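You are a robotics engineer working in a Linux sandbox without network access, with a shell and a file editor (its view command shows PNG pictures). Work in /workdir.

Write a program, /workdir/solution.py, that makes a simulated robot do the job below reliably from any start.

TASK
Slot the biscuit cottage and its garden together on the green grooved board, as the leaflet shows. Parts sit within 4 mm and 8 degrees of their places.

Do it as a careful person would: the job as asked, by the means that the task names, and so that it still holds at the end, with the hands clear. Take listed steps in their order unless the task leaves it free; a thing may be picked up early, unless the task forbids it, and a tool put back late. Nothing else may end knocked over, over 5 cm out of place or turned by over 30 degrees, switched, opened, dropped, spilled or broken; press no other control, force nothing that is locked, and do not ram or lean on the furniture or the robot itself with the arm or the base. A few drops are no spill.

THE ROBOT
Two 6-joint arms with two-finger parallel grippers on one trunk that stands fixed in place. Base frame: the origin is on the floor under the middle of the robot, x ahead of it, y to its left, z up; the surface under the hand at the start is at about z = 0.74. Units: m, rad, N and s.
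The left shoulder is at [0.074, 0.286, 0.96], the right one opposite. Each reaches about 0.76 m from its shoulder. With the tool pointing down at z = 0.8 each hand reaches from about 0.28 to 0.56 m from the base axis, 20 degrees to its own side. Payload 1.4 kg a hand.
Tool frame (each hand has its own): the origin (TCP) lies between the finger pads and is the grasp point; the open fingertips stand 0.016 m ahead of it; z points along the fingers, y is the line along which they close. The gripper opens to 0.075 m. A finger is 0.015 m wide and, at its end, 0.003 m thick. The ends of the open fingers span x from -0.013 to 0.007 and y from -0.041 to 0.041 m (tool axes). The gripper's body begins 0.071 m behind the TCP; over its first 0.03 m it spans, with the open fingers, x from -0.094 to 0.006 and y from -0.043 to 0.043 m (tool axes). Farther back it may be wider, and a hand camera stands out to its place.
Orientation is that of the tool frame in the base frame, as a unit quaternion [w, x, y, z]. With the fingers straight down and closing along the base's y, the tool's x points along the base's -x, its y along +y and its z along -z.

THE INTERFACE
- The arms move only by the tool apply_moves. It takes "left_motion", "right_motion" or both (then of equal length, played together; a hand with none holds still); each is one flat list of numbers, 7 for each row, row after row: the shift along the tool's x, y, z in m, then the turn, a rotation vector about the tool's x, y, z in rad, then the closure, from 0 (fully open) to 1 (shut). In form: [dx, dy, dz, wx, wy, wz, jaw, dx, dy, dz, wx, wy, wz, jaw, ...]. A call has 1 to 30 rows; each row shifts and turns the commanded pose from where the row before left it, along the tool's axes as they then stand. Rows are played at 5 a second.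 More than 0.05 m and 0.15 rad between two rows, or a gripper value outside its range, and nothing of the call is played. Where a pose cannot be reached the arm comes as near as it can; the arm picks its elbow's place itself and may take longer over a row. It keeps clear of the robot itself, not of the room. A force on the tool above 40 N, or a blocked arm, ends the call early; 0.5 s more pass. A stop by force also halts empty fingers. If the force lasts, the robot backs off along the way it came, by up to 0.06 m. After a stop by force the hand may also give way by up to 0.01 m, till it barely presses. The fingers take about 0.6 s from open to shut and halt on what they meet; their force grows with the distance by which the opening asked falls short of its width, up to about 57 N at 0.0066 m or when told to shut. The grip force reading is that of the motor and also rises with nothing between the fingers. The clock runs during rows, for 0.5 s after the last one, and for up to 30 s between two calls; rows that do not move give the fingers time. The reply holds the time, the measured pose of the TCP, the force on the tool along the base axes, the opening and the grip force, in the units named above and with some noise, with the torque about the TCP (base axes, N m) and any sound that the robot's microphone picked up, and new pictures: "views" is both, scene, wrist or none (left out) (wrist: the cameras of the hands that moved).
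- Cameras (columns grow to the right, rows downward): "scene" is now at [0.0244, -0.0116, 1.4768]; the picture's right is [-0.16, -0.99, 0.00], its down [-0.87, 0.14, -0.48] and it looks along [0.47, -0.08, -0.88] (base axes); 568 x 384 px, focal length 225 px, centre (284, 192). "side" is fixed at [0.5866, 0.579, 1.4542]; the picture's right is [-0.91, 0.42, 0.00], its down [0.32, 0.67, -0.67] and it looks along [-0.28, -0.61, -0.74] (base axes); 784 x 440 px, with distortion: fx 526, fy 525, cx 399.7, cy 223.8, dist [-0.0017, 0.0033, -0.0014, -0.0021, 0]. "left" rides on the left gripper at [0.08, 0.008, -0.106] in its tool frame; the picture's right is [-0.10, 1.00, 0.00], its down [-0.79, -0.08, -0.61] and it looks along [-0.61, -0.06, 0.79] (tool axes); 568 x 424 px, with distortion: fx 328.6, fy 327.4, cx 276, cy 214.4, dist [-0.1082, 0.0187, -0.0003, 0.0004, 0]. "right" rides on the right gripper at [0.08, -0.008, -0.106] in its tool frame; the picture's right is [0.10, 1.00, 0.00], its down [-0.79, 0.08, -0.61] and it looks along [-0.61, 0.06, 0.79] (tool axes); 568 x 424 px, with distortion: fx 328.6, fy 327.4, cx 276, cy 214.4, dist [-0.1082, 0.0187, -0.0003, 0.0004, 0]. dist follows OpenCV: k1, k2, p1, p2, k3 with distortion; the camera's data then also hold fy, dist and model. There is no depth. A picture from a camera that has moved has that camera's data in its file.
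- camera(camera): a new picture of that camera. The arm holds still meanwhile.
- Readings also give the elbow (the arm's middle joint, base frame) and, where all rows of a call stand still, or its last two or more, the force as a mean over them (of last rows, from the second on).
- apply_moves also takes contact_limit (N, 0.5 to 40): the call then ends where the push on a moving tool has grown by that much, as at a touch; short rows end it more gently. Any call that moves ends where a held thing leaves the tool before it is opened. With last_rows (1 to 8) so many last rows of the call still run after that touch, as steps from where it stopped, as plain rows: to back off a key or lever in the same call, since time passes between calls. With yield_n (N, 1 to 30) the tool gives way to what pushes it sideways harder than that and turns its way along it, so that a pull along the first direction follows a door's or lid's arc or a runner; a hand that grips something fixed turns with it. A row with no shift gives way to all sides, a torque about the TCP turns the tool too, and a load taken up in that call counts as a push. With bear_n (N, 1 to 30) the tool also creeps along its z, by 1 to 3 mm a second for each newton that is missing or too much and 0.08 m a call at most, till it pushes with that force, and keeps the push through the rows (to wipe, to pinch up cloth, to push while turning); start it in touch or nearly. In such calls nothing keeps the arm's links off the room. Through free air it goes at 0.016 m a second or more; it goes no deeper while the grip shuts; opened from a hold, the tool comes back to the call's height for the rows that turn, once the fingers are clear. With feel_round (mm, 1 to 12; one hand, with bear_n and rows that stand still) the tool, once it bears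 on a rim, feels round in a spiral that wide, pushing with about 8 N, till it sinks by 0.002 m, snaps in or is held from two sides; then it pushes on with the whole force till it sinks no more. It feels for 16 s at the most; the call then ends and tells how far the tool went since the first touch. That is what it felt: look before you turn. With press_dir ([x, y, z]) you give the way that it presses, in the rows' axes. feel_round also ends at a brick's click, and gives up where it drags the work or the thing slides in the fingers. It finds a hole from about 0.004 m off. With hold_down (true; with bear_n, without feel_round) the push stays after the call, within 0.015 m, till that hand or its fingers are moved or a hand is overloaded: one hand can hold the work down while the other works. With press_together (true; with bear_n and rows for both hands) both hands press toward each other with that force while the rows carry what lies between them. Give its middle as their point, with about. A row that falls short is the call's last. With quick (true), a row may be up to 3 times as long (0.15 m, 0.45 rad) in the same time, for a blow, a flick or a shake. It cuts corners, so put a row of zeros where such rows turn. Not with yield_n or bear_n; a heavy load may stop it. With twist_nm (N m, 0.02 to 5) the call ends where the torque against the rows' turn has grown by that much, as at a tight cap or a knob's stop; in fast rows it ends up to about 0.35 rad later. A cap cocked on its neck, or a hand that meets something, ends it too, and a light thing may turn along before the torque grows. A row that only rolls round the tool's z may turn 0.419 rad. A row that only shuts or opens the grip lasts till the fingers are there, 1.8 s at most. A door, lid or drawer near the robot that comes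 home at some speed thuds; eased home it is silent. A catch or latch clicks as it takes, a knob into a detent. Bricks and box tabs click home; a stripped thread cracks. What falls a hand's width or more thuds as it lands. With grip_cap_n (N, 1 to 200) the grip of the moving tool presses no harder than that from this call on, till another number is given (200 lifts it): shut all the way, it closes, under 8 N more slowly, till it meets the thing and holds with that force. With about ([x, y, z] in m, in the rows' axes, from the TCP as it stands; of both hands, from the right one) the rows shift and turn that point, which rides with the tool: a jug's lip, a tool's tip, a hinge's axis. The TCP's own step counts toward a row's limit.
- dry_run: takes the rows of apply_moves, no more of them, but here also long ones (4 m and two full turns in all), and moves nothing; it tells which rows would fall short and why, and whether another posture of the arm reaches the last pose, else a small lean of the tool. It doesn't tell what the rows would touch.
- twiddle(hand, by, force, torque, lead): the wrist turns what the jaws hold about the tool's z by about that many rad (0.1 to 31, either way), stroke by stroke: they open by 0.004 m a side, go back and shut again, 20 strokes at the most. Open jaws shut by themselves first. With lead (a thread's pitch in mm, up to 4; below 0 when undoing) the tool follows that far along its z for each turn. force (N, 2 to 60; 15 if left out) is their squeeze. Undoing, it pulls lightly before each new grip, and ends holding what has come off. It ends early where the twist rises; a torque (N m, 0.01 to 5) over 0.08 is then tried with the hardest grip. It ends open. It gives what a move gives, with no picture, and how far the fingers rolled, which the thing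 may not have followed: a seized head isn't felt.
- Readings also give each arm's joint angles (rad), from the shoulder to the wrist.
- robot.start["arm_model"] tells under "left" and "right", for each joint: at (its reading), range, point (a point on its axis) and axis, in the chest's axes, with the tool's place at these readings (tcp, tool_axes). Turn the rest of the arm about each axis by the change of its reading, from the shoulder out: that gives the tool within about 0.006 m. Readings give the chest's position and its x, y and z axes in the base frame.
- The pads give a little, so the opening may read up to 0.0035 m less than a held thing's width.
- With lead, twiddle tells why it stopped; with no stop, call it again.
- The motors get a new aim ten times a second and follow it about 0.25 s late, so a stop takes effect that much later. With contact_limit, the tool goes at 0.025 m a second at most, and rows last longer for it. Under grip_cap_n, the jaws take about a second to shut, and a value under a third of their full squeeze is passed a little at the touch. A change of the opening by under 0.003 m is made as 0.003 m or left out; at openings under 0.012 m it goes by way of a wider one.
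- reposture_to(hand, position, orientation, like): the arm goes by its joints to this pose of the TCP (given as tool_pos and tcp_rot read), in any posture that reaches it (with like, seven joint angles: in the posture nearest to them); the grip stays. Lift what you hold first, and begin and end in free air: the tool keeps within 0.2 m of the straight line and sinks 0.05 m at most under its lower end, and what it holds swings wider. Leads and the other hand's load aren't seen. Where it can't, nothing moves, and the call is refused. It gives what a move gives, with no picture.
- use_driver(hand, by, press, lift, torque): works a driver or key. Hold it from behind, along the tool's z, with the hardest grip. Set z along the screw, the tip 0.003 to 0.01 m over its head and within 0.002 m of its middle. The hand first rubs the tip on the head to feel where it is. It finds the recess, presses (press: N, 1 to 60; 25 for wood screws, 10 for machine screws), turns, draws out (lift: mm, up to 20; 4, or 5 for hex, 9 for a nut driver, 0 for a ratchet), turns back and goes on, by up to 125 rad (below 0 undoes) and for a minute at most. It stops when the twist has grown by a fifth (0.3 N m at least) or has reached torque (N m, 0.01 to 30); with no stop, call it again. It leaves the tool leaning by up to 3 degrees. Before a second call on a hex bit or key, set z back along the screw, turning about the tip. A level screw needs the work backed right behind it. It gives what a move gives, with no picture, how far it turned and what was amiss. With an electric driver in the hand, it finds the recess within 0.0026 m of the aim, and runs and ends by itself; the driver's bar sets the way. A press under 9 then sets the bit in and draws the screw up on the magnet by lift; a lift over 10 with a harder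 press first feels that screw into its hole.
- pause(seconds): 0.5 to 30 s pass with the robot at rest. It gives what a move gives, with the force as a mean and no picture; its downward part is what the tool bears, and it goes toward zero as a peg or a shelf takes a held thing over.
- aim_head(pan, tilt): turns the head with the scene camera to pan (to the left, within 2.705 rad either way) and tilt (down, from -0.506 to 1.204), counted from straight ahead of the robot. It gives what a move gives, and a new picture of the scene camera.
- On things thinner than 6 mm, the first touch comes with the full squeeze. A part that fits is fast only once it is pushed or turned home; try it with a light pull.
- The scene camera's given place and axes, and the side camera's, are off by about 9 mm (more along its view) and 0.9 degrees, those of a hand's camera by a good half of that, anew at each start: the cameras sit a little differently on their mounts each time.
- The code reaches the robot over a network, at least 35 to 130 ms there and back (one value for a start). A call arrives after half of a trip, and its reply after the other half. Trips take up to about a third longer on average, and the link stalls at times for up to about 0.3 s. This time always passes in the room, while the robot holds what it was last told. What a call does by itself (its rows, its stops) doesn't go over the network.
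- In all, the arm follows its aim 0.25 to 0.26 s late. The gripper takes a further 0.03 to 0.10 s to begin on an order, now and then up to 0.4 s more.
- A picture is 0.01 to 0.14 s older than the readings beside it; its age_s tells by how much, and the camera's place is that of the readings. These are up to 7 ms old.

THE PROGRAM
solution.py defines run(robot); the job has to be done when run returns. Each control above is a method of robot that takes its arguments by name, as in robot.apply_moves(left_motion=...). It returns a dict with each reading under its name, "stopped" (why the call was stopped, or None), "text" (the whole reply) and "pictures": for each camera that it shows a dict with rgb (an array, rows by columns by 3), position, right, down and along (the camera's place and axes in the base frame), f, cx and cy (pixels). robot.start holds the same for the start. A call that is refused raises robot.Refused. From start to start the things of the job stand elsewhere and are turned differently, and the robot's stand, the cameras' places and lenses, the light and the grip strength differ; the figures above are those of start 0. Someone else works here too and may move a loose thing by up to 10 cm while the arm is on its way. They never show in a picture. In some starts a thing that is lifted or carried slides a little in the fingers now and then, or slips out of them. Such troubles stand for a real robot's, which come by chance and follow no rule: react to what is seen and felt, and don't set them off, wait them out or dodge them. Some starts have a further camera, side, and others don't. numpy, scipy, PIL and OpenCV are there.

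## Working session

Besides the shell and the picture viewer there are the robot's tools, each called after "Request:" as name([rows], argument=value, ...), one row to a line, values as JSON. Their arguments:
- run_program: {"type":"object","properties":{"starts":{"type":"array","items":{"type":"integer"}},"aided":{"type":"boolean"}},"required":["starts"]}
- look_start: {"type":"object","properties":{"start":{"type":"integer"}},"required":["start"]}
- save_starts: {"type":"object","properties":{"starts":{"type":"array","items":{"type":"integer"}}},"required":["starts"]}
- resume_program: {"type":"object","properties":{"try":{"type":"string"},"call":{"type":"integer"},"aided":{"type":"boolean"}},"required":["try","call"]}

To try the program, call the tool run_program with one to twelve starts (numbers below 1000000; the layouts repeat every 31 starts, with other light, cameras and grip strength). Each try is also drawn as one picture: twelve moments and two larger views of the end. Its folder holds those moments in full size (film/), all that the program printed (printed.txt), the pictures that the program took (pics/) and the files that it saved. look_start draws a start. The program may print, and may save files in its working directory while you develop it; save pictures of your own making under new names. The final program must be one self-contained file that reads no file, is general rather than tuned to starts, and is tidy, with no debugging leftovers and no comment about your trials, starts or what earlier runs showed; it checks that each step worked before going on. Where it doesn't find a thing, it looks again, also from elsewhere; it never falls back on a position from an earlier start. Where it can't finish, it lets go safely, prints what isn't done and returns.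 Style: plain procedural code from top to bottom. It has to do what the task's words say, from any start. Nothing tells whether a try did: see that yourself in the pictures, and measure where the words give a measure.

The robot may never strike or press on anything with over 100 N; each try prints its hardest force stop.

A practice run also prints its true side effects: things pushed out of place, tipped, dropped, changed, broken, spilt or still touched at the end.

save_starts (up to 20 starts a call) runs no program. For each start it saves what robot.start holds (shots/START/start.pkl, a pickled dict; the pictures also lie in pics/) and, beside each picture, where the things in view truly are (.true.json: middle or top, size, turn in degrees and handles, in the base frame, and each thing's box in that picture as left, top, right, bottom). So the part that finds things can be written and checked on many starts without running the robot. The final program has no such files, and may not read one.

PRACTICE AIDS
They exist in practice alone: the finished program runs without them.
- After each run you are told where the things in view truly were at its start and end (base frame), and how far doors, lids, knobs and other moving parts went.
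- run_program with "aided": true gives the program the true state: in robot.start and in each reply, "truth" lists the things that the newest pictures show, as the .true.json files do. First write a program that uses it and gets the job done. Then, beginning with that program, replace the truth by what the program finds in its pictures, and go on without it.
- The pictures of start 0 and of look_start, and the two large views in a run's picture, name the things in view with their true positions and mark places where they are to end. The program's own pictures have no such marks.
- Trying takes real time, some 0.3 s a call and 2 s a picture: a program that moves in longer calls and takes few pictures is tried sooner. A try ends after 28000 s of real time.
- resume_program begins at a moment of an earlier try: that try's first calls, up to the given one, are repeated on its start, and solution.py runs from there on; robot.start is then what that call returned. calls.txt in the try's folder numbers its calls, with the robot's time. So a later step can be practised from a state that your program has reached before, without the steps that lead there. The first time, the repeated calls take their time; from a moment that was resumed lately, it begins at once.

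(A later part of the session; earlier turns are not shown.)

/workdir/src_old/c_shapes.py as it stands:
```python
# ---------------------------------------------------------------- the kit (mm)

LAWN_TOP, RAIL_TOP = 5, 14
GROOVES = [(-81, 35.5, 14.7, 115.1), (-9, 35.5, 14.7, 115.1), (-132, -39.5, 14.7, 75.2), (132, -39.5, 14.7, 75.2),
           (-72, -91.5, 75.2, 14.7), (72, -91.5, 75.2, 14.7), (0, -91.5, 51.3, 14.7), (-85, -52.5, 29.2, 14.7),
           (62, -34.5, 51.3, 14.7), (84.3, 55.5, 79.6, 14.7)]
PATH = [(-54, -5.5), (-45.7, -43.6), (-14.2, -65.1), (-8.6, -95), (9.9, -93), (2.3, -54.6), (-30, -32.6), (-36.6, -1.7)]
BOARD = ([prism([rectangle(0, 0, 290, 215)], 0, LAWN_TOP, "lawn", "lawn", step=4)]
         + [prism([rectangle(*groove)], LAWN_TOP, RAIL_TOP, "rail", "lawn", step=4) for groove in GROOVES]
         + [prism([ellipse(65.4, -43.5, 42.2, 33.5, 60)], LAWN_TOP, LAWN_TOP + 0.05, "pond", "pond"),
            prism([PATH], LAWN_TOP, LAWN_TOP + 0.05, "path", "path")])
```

```bash
cd /workdir && ls -la . src && wc -l src/*.py && cat src/a_head.py src/b_solids.py src/c_shapes.py
```

```text
.:
total 252
drwxr-xr-x 10 agent agent   4096 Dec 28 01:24 .
drwxr-xr-x 22 root  root    4096 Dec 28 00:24 ..
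drwxr-xr-x  2 agent agent   4096 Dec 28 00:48 __pycache__
-rw-r--r--  1 agent agent 126901 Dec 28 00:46 armcal.pkl
-rw-r--r--  1 agent agent   1492 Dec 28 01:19 armcal.py
-rw-r--r--  1 agent agent   1724 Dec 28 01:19 armcal2.py
-rw-r--r--  1 agent agent   1893 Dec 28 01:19 boardba.py
-rw-r--r--  1 agent agent   2298 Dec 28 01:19 boardfit.py
-rw-r--r--  1 agent agent   1807 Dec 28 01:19 core.py
-rw-r--r--  1 agent agent   1652 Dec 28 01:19 core_old.py
-rw-r--r--  1 agent agent   1775 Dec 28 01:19 dev2.py
-rw-r--r--  1 agent agent   2725 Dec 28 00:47 dev3.py
-rw-r--r--  1 agent agent   1493 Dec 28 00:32 devlib.py
-rw-r--r--  1 agent agent   1506 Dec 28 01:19 devw.py
-rw-r--r--  1 agent agent   1504 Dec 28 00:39 fing0.py
-rw-r--r--  1 agent agent   1017 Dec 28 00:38 kin.py
-rw-r--r--  1 agent agent   1414 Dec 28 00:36 kinfit.py
-rw-r--r--  1 agent agent   1094 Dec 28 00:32 lib0.py
drwxr-xr-x  2 agent agent   4096 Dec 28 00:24 pics
-rw-r--r--  1 agent agent   1359 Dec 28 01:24 plantest.py
-rw-r--r--  1 agent agent   2775 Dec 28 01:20 rackba.py
-rw-r--r--  1 agent agent   1634 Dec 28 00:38 reach0.py
-rw-r--r--  1 agent agent   1485 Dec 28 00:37 rect0.py
-rw-r--r--  1 agent agent   1609 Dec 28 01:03 rect1.py
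drwxr-xr-x 12 agent agent   4096 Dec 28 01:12 runs
drwxr-xr-x 33 agent agent   4096 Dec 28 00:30 shots
-rw-r--r--  1 agent agent   1449 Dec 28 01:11 solution.py
drwxr-xr-x  2 agent agent   4096 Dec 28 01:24 src
drwxr-xr-x  2 agent agent   4096 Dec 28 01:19 src_old
drwxr-xr-x  3 agent agent   4096 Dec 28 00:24 start0
-rw-r--r--  1 agent agent   1700 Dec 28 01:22 t.py
drwxr-xr-x  2 agent agent   4096 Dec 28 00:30 v

src:
total 64
drwxr-xr-x  2 agent agent 4096 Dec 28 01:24 .
drwxr-xr-x 10 agent agent 4096 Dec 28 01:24 ..
-rw-r--r--  1 agent agent 1304 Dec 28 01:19 a_head.py
-rw-r--r--  1 agent agent 7489 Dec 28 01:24 b_solids.py
-rw-r--r--  1 agent agent 4624 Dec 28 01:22 c_shapes.py
-rw-r--r--  1 agent agent 4202 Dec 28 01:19 d_arm.py
-rw-r--r--  1 agent agent 9012 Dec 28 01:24 e_vision.py
-rw-r--r--  1 agent agent 6895 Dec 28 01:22 f_world.py
-rw-r--r--  1 agent agent 7929 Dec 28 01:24 g_plan.py
   56 src/a_head.py
  153 src/b_solids.py
   70 src/c_shapes.py
   83 src/d_arm.py
  169 src/e_vision.py
  168 src/f_world.py
  160 src/g_plan.py
  859 total
"""Slots the biscuit cottage and its garden together on the grooved board."""
import cv2
import numpy as np
from scipy.spatial import ConvexHull, cKDTree
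from scipy.spatial.transform import Rotation

MM = 0.001
DEG = np.pi / 180
TABLE_Z = 0.74
HANDS = ("left", "right")


# ---------------------------------------------------------------- poses (4 x 4)

def shift(x=0.0, y=0.0, z=0.0):
    pose = np.eye(4)
    pose[:3, 3] = x, y, z
    return pose


def turn(x=0.0, y=0.0, z=0.0):
    pose = np.eye(4)
    pose[:3, :3] = cv2.Rodrigues(np.array([x, y, z], float))[0]
    return pose


def from_six(six):
    return shift(*six[:3]) @ turn(*six[3:])


def to_six(pose):
    return np.r_[pose[:3, 3], Rotation.from_matrix(pose[:3, :3]).as_rotvec()]


def inv(pose):
    back = np.eye(4)
    back[:3, :3] = pose[:3, :3].T
    back[:3, 3] = -pose[:3, :3].T @ pose[:3, 3]
    return back


def carry(pose, points):
    return points @ pose[:3, :3].T + pose[:3, 3]


def adjoint(pose):
    """Takes a small motion (shift, turn) from the pose's own axes to the outer ones."""
    matrix = np.kron(np.eye(2), pose[:3, :3])
    matrix[:3, 3:] = np.cross(pose[:3, 3], pose[:3, :3].T).T
    return matrix


def unit(vectors):
    return vectors / np.maximum(np.linalg.norm(vectors, axis=-1, keepdims=True), 1e-12)


# ---------------------------------------------------------------- solids

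PAINTS = {
    "mat": (215, 210, 200), "rack": (205, 204, 200), "lawn": (140, 185, 115),
    "rail": (165, 215, 135), "pond": (65, 175, 170), "path": (230, 212, 175),
    "biscuit": (170, 105, 55), "leaf": (115, 160, 60), "fir": (45, 105, 60),
    "red": (190, 45, 45), "yellow": (205, 175, 55), "pink": (228, 140, 155),
    "finger": (55, 55, 55),
}
PAINT = {name: i for i, name in enumerate(PAINTS)}
RGB = np.array(list(PAINTS.values()), float)
UPRIGHT = turn(x=90 * DEG)


def rectangle(x, y, length, width):
    return np.array([(-1, -1), (1, -1), (1, 1), (-1, 1)]) * (length / 2, width / 2) + (x, y)


def ellipse(x, y, a, b, count=36):
    angle = np.arange(count) * 2 * np.pi / count
    return np.c_[x + a * np.cos(angle), y + b * np.sin(angle)]


def mirrored(half):
    """The whole outline from its right half, listed from the foot to the top."""
    half = np.array(half, float)
    return np.r_[half, half[half[:, 0] > 0][::-1] * (-1, 1)]


def spaced(a, b, step):
    count = max(1, round(np.linalg.norm(b - a) / step))
    return a + (b - a) * ((np.arange(count)[:, None] + 0.5) / count)


def within_outline(a, b, uv):
    u, v = uv[:, :1], uv[:, 1:2]
    slope = (b[:, 0] - a[:, 0]) / (b[:, 1] - a[:, 1] + 1e-15)
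    crossed = ((a[:, 1] > v) != (b[:, 1] > v)) & (u < a[:, 0] + (v - a[:, 1]) * slope)
    return crossed.sum(1) % 2 == 1


def prism(loops, low, high, face, side, frame=np.eye(4), step=3.0):
    """An outline (anticlockwise, then holes clockwise; mm) drawn out from low to high.

    Its edge points are what pictures are matched with; its skin is what the hands keep clear of."""
    loops = [np.array(loop, float) * MM for loop in loops]
    low, high, step = low * MM, high * MM, step * MM
    a = np.concatenate(loops)
    b = np.concatenate([np.roll(loop, -1, 0) for loop in loops])
    way = unit(b - a)
    before = unit(a - np.concatenate([np.roll(loop, 1, 0) for loop in loops]))
    levels = (low, high) if high - low > MM else (high,)
    lines = [(np.r_[p, z], np.r_[q, z]) for p, q in zip(a, b) for z in levels]
    lines += [(np.r_[p, low], np.r_[p, high]) for p in a[(way * before).sum(1) < 0.85] if len(levels) == 2]
    runs = [spaced(p, q, step) for p, q in lines]
    tangents = np.concatenate([np.tile(unit(q - p), (len(run), 1)) for run, (p, q) in zip(runs, lines)])
    points = np.concatenate(runs)
    grid = np.mgrid[a[:, 0].min():a[:, 0].max():0.004, a[:, 1].min():a[:, 1].max():0.004].reshape(2, -1).T
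    grid = grid[within_outline(a, b, grid)]
    skin = np.concatenate([points] + [np.c_[grid, np.full(len(grid), z)] for z in levels])
    return {"frame": frame, "a": a, "b": b, "out": np.c_[way[:, 1], -way[:, 0]],
            "box": np.array([np.r_[a.min(0), low], np.r_[a.max(0), high]]),
            "face": PAINT[face], "side": PAINT[side], "skin": carry(frame, skin),
            "points": carry(frame, points), "tangents": tangents @ frame[:3, :3].T, "normals": 0 * points}


def lump(corners, paint, step):
    """The convex body round these corners (mm), with a skin of points this far apart."""
    corners = np.array(corners, float) * MM
    hull = ConvexHull(corners)
    skin = np.concatenate([spaced(p, c, step * MM / 2) for a, b, c in corners[hull.simplices]
                           for p in spaced(a, b, step * MM / 2)])
    skin = np.r_[corners, skin]
    skin = skin[np.unique(np.round(skin / (step * MM)), axis=0, return_index=True)[1]]
    none = np.zeros((0, 3))
    return {"frame": np.eye(4), "planes": np.unique(hull.equations.round(7), axis=0), "face": PAINT[paint],
            "box": np.array([corners.min(0), corners.max(0)]), "skin": skin, "pad": (0.6 * step - 1.8) * MM,
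            "points": none, "tangents": none, "normals": none}


def dome(profile, paint):
    """A round body from its (radius, height) profile; its outline in a picture depends on the view."""
    profile = np.array(profile, float)
    solid = lump([(x, y, z) for radius, z in profile for x, y in ellipse(0, 0, radius, radius, 20)], paint, 4)
    ring = ellipse(0, 0, 1, 1, 30)
    points = [np.c_[ring * profile[0, 0], np.zeros(len(ring))]]
    tangents, normals = [np.c_[ring[:, ::-1] * (-1, 1), np.zeros(len(ring))]], [0 * points[0]]
    for a, b in zip(profile, profile[1:]):
        up, out = unit(b - a) * (-1, 1)
        for radius, z in spaced(a, b, 2.5):
            points.append(np.c_[ring * radius, np.full(len(ring), z)])
            normals.append(np.c_[ring * out, np.full(len(ring), up)])
            tangents.append(0 * points[0])
    return dict(solid, points=np.concatenate(points) * MM, tangents=np.concatenate(tangents),
                normals=np.concatenate(normals))


def hit_prism(solid, eye, rays):
    a, b, out = solid["a"], solid["b"], solid["out"]
    low, high = solid["box"][:, 2]
    front = ((eye[:2] - a) * out).sum(1)
    rate = rays[:, :2] @ out.T
    far = -front / np.minimum(rate, -1e-12)
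    along = ((eye[:2] - a) * (b - a)).sum(1) + far * (rays[:, :2] @ (b - a).T)
    level = eye[2] + far * rays[:, 2:]
    met = (front > 0) & (along >= 0) & (along <= ((b - a) ** 2).sum(1)) & (level >= low) & (level <= high)
    far = np.where(met & (rate < 0), far, np.inf)
    normal = np.c_[out[far.argmin(1)], np.zeros(len(rays))]
    far = far.min(1)
    paint = np.full(len(rays), solid["side"])
    if not low <= eye[2] <= high:
        cap = (np.clip(eye[2], low, high) - eye[2]) / rays[:, 2]
        met = (cap > 0) & within_outline(a, b, eye[:2] + cap[:, None] * rays[:, :2])
        far[met], paint[met], normal[met] = cap[met], solid["face"], (0, 0, np.sign(eye[2] - high))
    return far, paint, normal


def hit_lump(solid, eye, rays):
    planes = solid["planes"]
    rate = rays @ planes[:, :3].T + 1e-15
    far = -(planes[:, :3] @ eye + planes[:, 3]) / rate
    enter = np.where(rate < 0, far, -np.inf)
    leave = np.where(rate > 0, far, np.inf).min(1)
    far = np.where((enter.max(1) < leave) & (leave > 0), enter.max(1), np.inf)
    return far, np.full(len(rays), solid["face"]), planes[enter.argmax(1), :3]


def cast(bodies, eye, rays):
    """Distance, paint, surface normal and body number of what each ray meets first."""
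    far = np.where(rays[:, 2] < 0, (TABLE_Z - 0.01 - eye[2]) / np.minimum(rays[:, 2], -1e-9), 9.0)
    paint = np.full(len(rays), PAINT["mat"])
    normal = np.tile((0.0, 0.0, 1.0), (len(rays), 1))
    owner = np.full(len(rays), -1)
    for number, body in enumerate(bodies):
        for solid in body["solids"]:
            frame = body["pose"] @ solid["frame"]
            start = carry(inv(frame), eye)
            to_middle = frame[:3, :3] @ (solid["box"].mean(0) - start)
            radius = np.linalg.norm(solid["box"][1] - solid["box"][0]) / 2
            near = np.flatnonzero(to_middle @ to_middle - (rays @ to_middle) ** 2 < radius ** 2)
            local = rays[near] @ frame[:3, :3] + 1e-15
            slabs = (solid["box"][:, None] + [[[-1e-6]], [[1e-6]]] - start) / local
            inside = slabs.min(0).max(1) < slabs.max(0).min(1)
            if inside.any():
                near = near[inside]
                t, p, n = (hit_lump if "planes" in solid else hit_prism)(solid, start, local[inside])
                first = t < far[near]
                near = near[first]
                far[near], paint[near], owner[near] = t[first], p[first], number
                normal[near] = n[first] @ frame[:3, :3].T
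    return far, paint, normal, owner


# ---------------------------------------------------------------- the kit (mm)
# A standing biscuit has x along it, y through it and z up from the middle of its foot.

LAWN_TOP, RACK_TOP, RAIL = 5, 8, 9
SLOPE = np.arctan2(38, 56)
SLOPE_FRAME = shift(z=100 * MM) @ turn(y=SLOPE) @ shift(x=42.5 * MM)
TAB = carry(SLOPE_FRAME, np.array([(7, 0, 0), (7, 0, 9), (4, 0, 13), (-4, 0, 13), (-7, 0, 9), (-7, 0, 0)]) * MM)
TIERS = [(34, 0), (34, 10), (36, 18), (23, 36), (29, 36), (17, 58), (21.5, 58)]
HALF_OUTLINES = {
    "wall": [(54, 0), (54, 60), (41.6, 60), (39.6, 57), (39.6, 30.5), (30.4, 30.5), (30.4, 57), (28.4, 60)],
    "gable": [(27, 0), (27, 11), (31.4, 17), (31.4, 31), (40.6, 31), (40.6, 17), (45, 11), (45, 0), (56, 0), (56, 62),
              *(TAB[:, ::2] / MM), (3.8, 97.4), (3.8, 115.5), (2.3, 118)],
    "cleft tree": TIERS + [(13, 72), (6.6, 72), (4.6, 69), (4.6, 38)],
    "pointed tree": [(4.6, 39), (4.6, 17), (9, 11), (9, 0)] + TIERS + [(0, 90)],
    "toadstool": [(11, 0), (11, 10), (9, 24), (22, 24), (20.3, 33.2), (15.6, 41), (8.4, 46.2), (0, 48)],
    "frog": [(22, 0), (22, 11), (27, 19.5), (19, 26.5), (21, 38.5), (18.5, 50), (14, 54), (8.5, 53.5), (4, 48.5),
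             (0, 47.5)],
    "gate": [(22, 0), (22, 30), (20.3, 36.1), (15.6, 41.3), (8.4, 44.8), (0, 46)],
    "fence": [(34, 0), (34, 30), (25.5, 38), (17, 30), (8.5, 38), (0, 30)],
}
ICING = {"cleft tree": "leaf", "pointed tree": "fir", "toadstool": "red", "frog": "leaf", "gate": "yellow"}
GROOVE_LENGTH = {"wall": 115.1, "gable": 121, "cleft tree": 79.4, "pointed tree": 78, "toadstool": 29.2,
                 "frog": 51.3, "gate": 51.3, "fence": 75.2}

# Kind, x, y and heading in degrees of each groove.
BOARD_GROOVES = [("cleft tree", 84.3, 55.5, 0), ("wall", -81, 35.5, 90), ("wall", -9, 35.5, 90),
                 ("toadstool", -85, -52.5, 0), ("frog", 62, -34.5, 0), ("gate", 0, -91.5, 0),
                 ("fence", -132, -39.5, 90), ("fence", 132, -39.5, 90), ("fence", -72, -91.5, 0), ("fence", 72, -91.5, 0)]
RACK_GROOVES = {
    "house rack": [("wall", 0, -63, 0), ("wall", 0, -21, 0), ("gable", 0, 21, 0), ("gable", 0, 63, 0)],
    "garden rack": [("fence", -46, -90, 0), ("fence", 46, -90, 0), ("fence", -46, -45, 0), ("fence", 46, -45, 0),
                    ("gate", -46, 0, 0), ("toadstool", 46, 0, 0), ("frog", -46, 45, 0), ("cleft tree", 46, 45, 0),
                    ("pointed tree", -46, 90, 0)],
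}
PATH = [(-54, -5.5), (-45.7, -43.6), (-14.2, -65.1), (-8.6, -95), (9.9, -93), (2.3, -54.6), (-30, -32.6), (-36.6, -1.7)]


def spot(x, y, z, heading):
    return shift(x * MM, y * MM, z * MM) @ turn(z=heading * DEG)


def grooved_plate(length, width, top, grooves, paint, rail_paint):
    return [prism([rectangle(0, 0, length, width)], 0, top, paint, paint, step=4)] + [
        prism([rectangle(0, 0, GROOVE_LENGTH[kind], 14.7)], 0, RAIL, rail_paint, paint, spot(x, y, top, heading), 4)
        for kind, x, y, heading in grooves]


SHAPES = {kind: [prism([mirrored(half)], -4, 4, ICING.get(kind, "biscuit"), "biscuit", UPRIGHT, 2.5)]
          for kind, half in HALF_OUTLINES.items()}
SHAPES["roof"] = [prism([rectangle(0, 0, 112, 58), rectangle(-35, 0, 10, 15.6)[::-1], rectangle(35, 0, 10, 15.6)[::-1]],
                        0, 8, "pink", "biscuit")]
SHAPES["gumdrop"] = [dome([(12.2, 0), (12.1, 5), (11.7, 10), (10.5, 14.5), (8.7, 18.5), (5, 21.2), (1, 22)], "red")]
SHAPES["house rack"] = grooved_plate(132, 160, RACK_TOP, RACK_GROOVES["house rack"], "rack", "rack")
SHAPES["garden rack"] = grooved_plate(182, 216, RACK_TOP, RACK_GROOVES["garden rack"], "rack", "rack")
SHAPES["board"] = grooved_plate(290, 215, LAWN_TOP, BOARD_GROOVES, "lawn", "rail") + [
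    prism([ellipse(65.4, -43.5, 42.2, 33.5, 60)], LAWN_TOP, LAWN_TOP + 0.05, "pond", "pond"),
    prism([PATH], LAWN_TOP, LAWN_TOP + 0.05, "path", "path")]
SKINS = {kind: np.concatenate([solid["skin"] for solid in solids]) for kind, solids in SHAPES.items()}

# Where the parts belong in the board's frame, and the order of the leaflet's steps.
HOUSE = spot(-45, 35.5, LAWN_TOP, 0)
PLACES = {kind: [spot(x, y, LAWN_TOP, heading) for k, x, y, heading in BOARD_GROOVES if k == kind]
          for kind, *_ in BOARD_GROOVES}
PLACES["pointed tree"] = [PLACES["cleft tree"][0] @ turn(z=90 * DEG)]
PLACES["gable"] = [HOUSE @ shift(y=y * MM) for y in (-35, 35)]
PLACES["roof"] = [HOUSE @ turn(z=side) @ SLOPE_FRAME @ turn(z=90 * DEG) for side in (0, np.pi)]
PLACES["gumdrop"] = [gable @ shift(z=101 * MM) for gable in PLACES["gable"]]
ORDER = ["cleft tree", "wall", "pointed tree", "gable", "roof", "toadstool", "frog", "gumdrop", "gate", "fence"]
```

```bash
cd /workdir && cat src/d_arm.py src/e_vision.py
```

```text
# ---------------------------------------------------------------- the arms' geometry

SHOULDER = {"left": np.array([0.06, 0.3, 0.96]), "right": np.array([0.06, -0.3, 0.96])}
UPPER, FORE, KINK, WRIST, HAND, CRANK, OUTSET = 0.264, 0.2522, 0.2402, 0.074, 0.1663, 0.044, 0.02
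JOINT_AXES = (2, 1, 1, 1, 2, 2)
JOINT_LOW = np.array([-2.5, -1.536, 0.45, -1.536, -1.536, -2.059])
JOINT_HIGH = np.array([2.5, 2.059, 3.054, 1.536, 1.536, 2.059])
DOWN = turn(y=np.pi)
FULL_OPENING, FINGERTIP = 0.075, 0.015


def box_corners(xs, ys, zs):
    return [(x, y, z) for x in xs for y in ys for z in zs]


def finger(side):
    """One finger, from its inner face outward; each section is (z, x of its back, thickness)."""
    sections = [[(x, side * y, z) for x in (back, 6) for y in (0, thickness)]
                for z, back, thickness in ((15, -7, 3), (-15, -33, 9), (-37, -57, 18), (-53, -96, 28), (-72, -96, 28))]
    return [lump(sections[0] + sections[1], "finger", 3), lump(sections[1] + sections[2], "finger", 6),
            lump(sections[2] + sections[3] + sections[4], "finger", 10)]


FINGERS = {side: finger(side) for side in (-1, 1)}
PALM = [lump(box_corners((-96, 6), (-45, 45), (-100, -62)), "finger", 12),
        lump([(x, y, z) for x, y in ellipse(-44, 0, 33, 33, 8) for z in (-100, -205)], "finger", 16)]
HAND_CAMERA = [lump(box_corners((66, 110), (-26, 26), (-138, -96)), "finger", 12),
               lump(box_corners((-10, 66), (-10, 10), (-132, -114)), "finger", 14)]
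LINKS = {2: [lump([(x, y, z + 0.245 * x) for x in (0, 245) for y, z in ellipse(0, 0, 42, 42, 6)], "finger", 30)],
         3: [lump(box_corners((-35, 110), (-36, 36), (-40, 75)), "finger", 24)]}


def joints_for(hand, tool):
    """The six joint angles (elbow up) for this tool pose; a pose out of reach gives a straight elbow."""
    x_axis, z_axis = tool[:3, 0], tool[:3, 2]
    wrist = tool[:3, 3] - CRANK * x_axis - HAND * z_axis - SHOULDER[hand]
    pan = np.arctan2(wrist[1], wrist[0])
    outward, aside = np.array([np.cos(pan), np.sin(pan), 0]), np.array([-np.sin(pan), np.cos(pan), 0])
    pitch = np.arctan2(-z_axis[2], z_axis @ outward)
    out = np.hypot(wrist[0], wrist[1]) - OUTSET - WRIST * np.cos(pitch)
    up = wrist[2] + WRIST * np.sin(pitch)
    span = np.hypot(out, up)
    lift = np.arctan2(out, up) - np.arccos(min((UPPER ** 2 + span ** 2 - FORE ** 2) / (2 * UPPER * span), 1))
    elbow = KINK + np.arccos(np.clip((span ** 2 - UPPER ** 2 - FORE ** 2) / (2 * UPPER * FORE), -1, 1))
    x_unrolled = -np.sin(pitch) * outward - (0, 0, np.cos(pitch))
    y_unrolled = z_axis[[1, 2, 0]] * x_unrolled[[2, 0, 1]] - z_axis[[2, 0, 1]] * x_unrolled[[1, 2, 0]]
    roll = np.arctan2(y_unrolled @ x_axis, x_unrolled @ x_axis)
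    yaw = np.arcsin(np.clip(z_axis @ aside, -1, 1))
    return np.array([pan, lift, elbow, pitch - lift - elbow + np.pi / 2, yaw, roll])


def leeway(joints):
    """How far the joints stay from the ends of their ranges (rad)."""
    return min((joints - JOINT_LOW).min(), (JOINT_HIGH - joints).min())


def links_at(hand, joints):
    """The frames of the six joints, and last the tool's."""
    pan, lift, elbow, pitch, yaw, roll = joints
    frames = [shift(*SHOULDER[hand]) @ turn(z=pan)]
    for step in (shift(x=OUTSET) @ turn(y=lift),
                 shift(z=UPPER) @ turn(y=elbow - np.pi / 2),
                 shift(x=FORE * np.cos(KINK), z=FORE * np.sin(KINK)) @ turn(y=pitch),
                 shift(x=WRIST) @ turn(z=yaw),
                 turn(y=np.pi / 2) @ turn(z=roll),
                 shift(x=CRANK, z=HAND)):
        frames.append(frames[-1] @ step)
    return frames


def arm_bodies(hand, joints, opening):
    """The fingers, palm, wrist, forearm and (last) camera as bodies."""
    links = links_at(hand, joints)
    return ([{"pose": links[-1] @ shift(y=side * opening / 2), "solids": FINGERS[side]} for side in (-1, 1)]
            + [{"pose": links[-1], "solids": PALM}]
            + [{"pose": links[number], "solids": solids} for number, solids in LINKS.items()]
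            + [{"pose": links[-1], "solids": HAND_CAMERA}])


def skin_of(bodies):
    return np.concatenate([carry(body["pose"], solid["skin"]) for body in bodies for solid in body["solids"]])


# ---------------------------------------------------------------- fitting shapes to pictures

LOG_AXES = np.array([[1 / 3, 1, 0.5], [1 / 3, -1, 0.5], [1 / 3, 0, -1]])


def tones(rgb):
    """Log brightness and two log colour ratios; a colour cast only adds to them."""
    return np.log(np.asarray(rgb, np.float32) + 8) @ LOG_AXES.astype(np.float32)


def camera_pose(picture):
    pose = shift(*picture["position"])
    pose[:3, :3] = Rotation.from_matrix(np.c_[picture["right"], picture["down"], picture["along"]]).as_matrix()
    return pose


def make_view(picture):
    rgb = cv2.GaussianBlur(picture["rgb"].astype(np.float32), (0, 0), 0.6)
    return {"pose": camera_pose(picture), "rgb": rgb, "tones": tones(rgb),
            "focal": np.array([picture["f"], picture.get("fy", picture["f"])]),
            "centre": np.array([picture["cx"], picture["cy"]]) - 0.5,
            "dist": np.array(picture.get("dist", np.zeros(5)), float)}


def project(view, points):
    """Pixels of these points; those behind the camera or far aside land outside the picture."""
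    local = carry(inv(view["pose"]), points)
    x, y = np.clip(local[:, :2] / np.maximum(local[:, 2:], 1e-6), -2, 2).T
    k1, k2, p1, p2, k3 = view["dist"]
    r2 = x * x + y * y
    gain = 1 + r2 * (k1 + r2 * (k2 + r2 * k3))
    bent = np.c_[x * gain + 2 * p1 * x * y + p2 * (r2 + 2 * x * x),
                 y * gain + 2 * p2 * x * y + p1 * (r2 + 2 * y * y)]
    return np.where(local[:, 2:] > 0.01, bent * view["focal"] + view["centre"], -1e4)


def rays_through(view, pixels):
    flat = (np.asarray(pixels, float) - view["centre"]) / view["focal"]
    flat = cv2.undistortPoints(flat.reshape(-1, 1, 2), np.eye(3), view["dist"])[:, 0]
    return unit(np.c_[flat, np.ones(len(flat))]) @ view["pose"][:3, :3].T


def in_picture(view, pixels, border):
    size = view["rgb"].shape[1::-1]
    return ((pixels > border) & (pixels < np.array(size) - 1 - border)).all(-1)


def sample(image, pixels):
    pixels = pixels.astype(np.float32)
    return cv2.remap(image, pixels[..., 0], pixels[..., 1], cv2.INTER_LINEAR, borderMode=cv2.BORDER_REPLICATE)


def visible_edges(view, movers, others, coarse=False):
    """Points on the movers' edges that the camera can see, with the change of tone across each."""
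    solids = [(body["pose"], solid) for body in movers for solid in body["solids"]]
    points = np.concatenate([carry(pose, solid["points"]) for pose, solid in solids])
    tangents, normals = (np.concatenate([solid[key] @ pose[:3, :3].T for pose, solid in solids])
                         for key in ("tangents", "normals"))
    eye, bodies = view["pose"][:3, 3], movers + others
    sight = unit(points - eye)
    tangents = tangents + np.cross(normals, sight)
    index = np.flatnonzero(in_picture(view, project(view, points), 3) & (np.abs((normals * sight).sum(1)) < 0.11))
    reach = np.linalg.norm(points[index] - eye, axis=1)
    index = index[cast(bodies, eye, sight[index])[0] > reach - 0.3 * MM]
    if len(index) == 0:
        return None
    points, tangents = points[index], tangents[index]
    pixels = project(view, points)
    run = project(view, points + tangents * MM) - pixels
    across = unit(run)[:, ::-1] * (1, -1)
    _, paint, normal, _ = cast(bodies, eye, rays_through(view, np.r_[pixels - 1.3 * across, pixels + 1.3 * across]))
    shade = 0.62 + 0.38 * normal[:, 2:]
    before, after = np.split(tones(RGB[paint] * np.maximum(shade, 0.45)), 2)
    step = after - before
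    slant = np.linalg.norm(np.cross(tangents, sight[index]), axis=1)
    contrast = np.linalg.norm(step[:, 1:], axis=1) - 0.08 if coarse else np.linalg.norm(step, axis=1)
    keep = (contrast > 0.12) & (slant > 0.12)
    if keep.sum() < 6:
        return None
    blur = np.hypot(1, 0.4 * MM * view["focal"][0] / np.linalg.norm(points - eye, axis=1))
    return {"points": points[keep], "across": across[keep], "step": step[keep], "blur": blur[keep],
            "weight": np.clip(np.linalg.norm(run[keep], axis=1) / 1.5, 0.15, 1)}


def edge_response(view, edges, pixels, coarse):
    """How well the picture shows each edge (first axis) at these pixels: about 1 for a clean match.

    A coarse search goes mostly by colour, which shadows and parallel creases do not imitate."""
    scale = np.array([0.15 if coarse else 0.67, 1, 1], np.float32)
    across = edges["across"][:, None] * (2.0 if coarse else 1.3)
    seen = (sample(view["tones"], pixels + across) - sample(view["tones"], pixels - across)) * scale
    step = edges["step"] * scale
    match = (seen * step[:, None]).sum(2) / np.maximum((step * step).sum(1), 0.03)[:, None]
    alike = (unit(seen) * unit(step)[:, None]).sum(2)
    return np.maximum(match, 0) * np.maximum(alike, 0) ** (4 if coarse else 2)


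def best_slide(view, edges, span):
    """The shift in the picture (pixels) under which most edges match."""
    edges = {key: value[::len(value) // 500 + 1] for key, value in edges.items()}
    line = np.arange(-span, span + 0.1, 1.5)
    slides = np.stack(np.meshgrid(line, line), -1).reshape(-1, 2)
    match = np.minimum(edge_response(view, edges, project(view, edges["points"])[:, None] + slides, True), 0.6)
    score = (edges["weight"] @ match).reshape(len(line), -1)
    score = cv2.GaussianBlur(score, (0, 0), 0.8).ravel() * (1 - 0.15 * (slides ** 2).sum(1) / span ** 2)
    return slides[score.argmax()]


def find_edges(view, edges, pixels, span):
    """The pixel of each edge in the picture, sought across it, and how clearly it shows."""
    offsets = np.arange(-span - 0.5, span + 0.6, 0.5)
    across = edges["across"][:, None]
    line = pixels[:, None] + offsets[:, None] * across
    match = edge_response(view, edges, line, span > 5) * in_picture(view, line, 2)
    peak = (match >= np.roll(match, 1, 1)) & (match >= np.roll(match, -1, 1))
    peak[:, [0, -1]] = False
    merit = peak * np.sqrt(np.minimum(match, 1.0)) * np.exp(-0.5 * (offsets / span) ** 2)
    rows, best = np.arange(len(line)), merit.argmax(1)
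    clear = np.clip((match[rows, best] * peak[rows, best] - 0.12) / 0.35, 0, 1)
    near = np.arange(-1.5, 1.6, 0.25)
    line = line[rows, best][:, None] + near[:, None] * across
    slope = sample(view["rgb"], line + 0.6 * across) - sample(view["rgb"], line - 0.6 * across)
    slope = np.maximum((slope * unit(slope[:, 4:9].sum(1))[:, None]).sum(2), 0)
    top = np.maximum(slope - 0.7 * slope.max(1, keepdims=True), 0) + 1e-9
    return (line * top[..., None]).sum(1) / top.sum(1)[:, None], clear


def pixel_rates(view, points, across, frame):
    """How far each edge point moves across its edge (pixels) as its body moves in this frame."""
    pixels = project(view, points)
    pull = np.stack([((project(view, points + d) - pixels) * across).sum(1) for d in np.eye(3) * 1e-5], 1) / 1e-5
    return np.c_[pull, np.cross(points - frame[:3, 3], pull)] @ np.kron(np.eye(2), frame[:3, :3])


def fit(view, movers, others, frame, prior):
    """The small motion, in frame, that brings the movers onto the picture.

    prior is the covariance of that motion. Returns it with the covariance that is left, the share
    of the edges that then match and their number; None where the movers are out of sight."""
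    edges = visible_edges(view, movers, others)
    if edges is None:
        return None
    rates = pixel_rates(view, edges["points"], edges["across"], frame)
    doubt = 3 * np.sqrt(np.percentile(((rates @ prior) * rates).sum(1), 80))
    spans = [span for span in (30, 20, 12, 8, 4) if span < 1.5 * doubt] + [3, 2.5]
    stiffness, six = np.linalg.inv(prior), np.zeros(6)
    for span in [None] * int(doubt > 10) + spans:
        motion = frame @ from_six(six) @ inv(frame)
        moved = [dict(body, pose=motion @ body["pose"]) for body in movers]
        edges = visible_edges(view, moved, others, span is None or span > 5) or visible_edges(view, moved, others)
        if edges is None:
            return None
        pixels = project(view, edges["points"])
        if span is None:
            found, clear, width = pixels + best_slide(view, edges, min(doubt, 48)), np.full(len(pixels), 0.1), 50
        else:
            (found, clear), width = find_edges(view, edges, pixels, span), np.maximum(span / 2, edges["blur"])
        home = carry(inv(motion), edges["points"])
        for _ in range(4):
            points = carry(frame @ from_six(six) @ inv(frame), home)
            miss = ((found - project(view, points)) * edges["across"]).sum(1)
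            rates = pixel_rates(view, points, edges["across"], frame @ from_six(six))
            weight = edges["weight"] * clear / (edges["blur"] * (1 + (miss / width) ** 2)) ** 2
            normal = rates.T @ (rates * weight[:, None]) + stiffness
            six = six + np.linalg.solve(normal, rates.T @ (weight * miss) - stiffness @ six)
    share = edges["weight"] @ ((np.abs(miss) < 1.05 * edges["blur"]) * (clear > 0.2)) / edges["weight"].sum()
    return {"six": six, "cov": np.linalg.inv(normal), "share": share, "count": edges["weight"].sum()}
```

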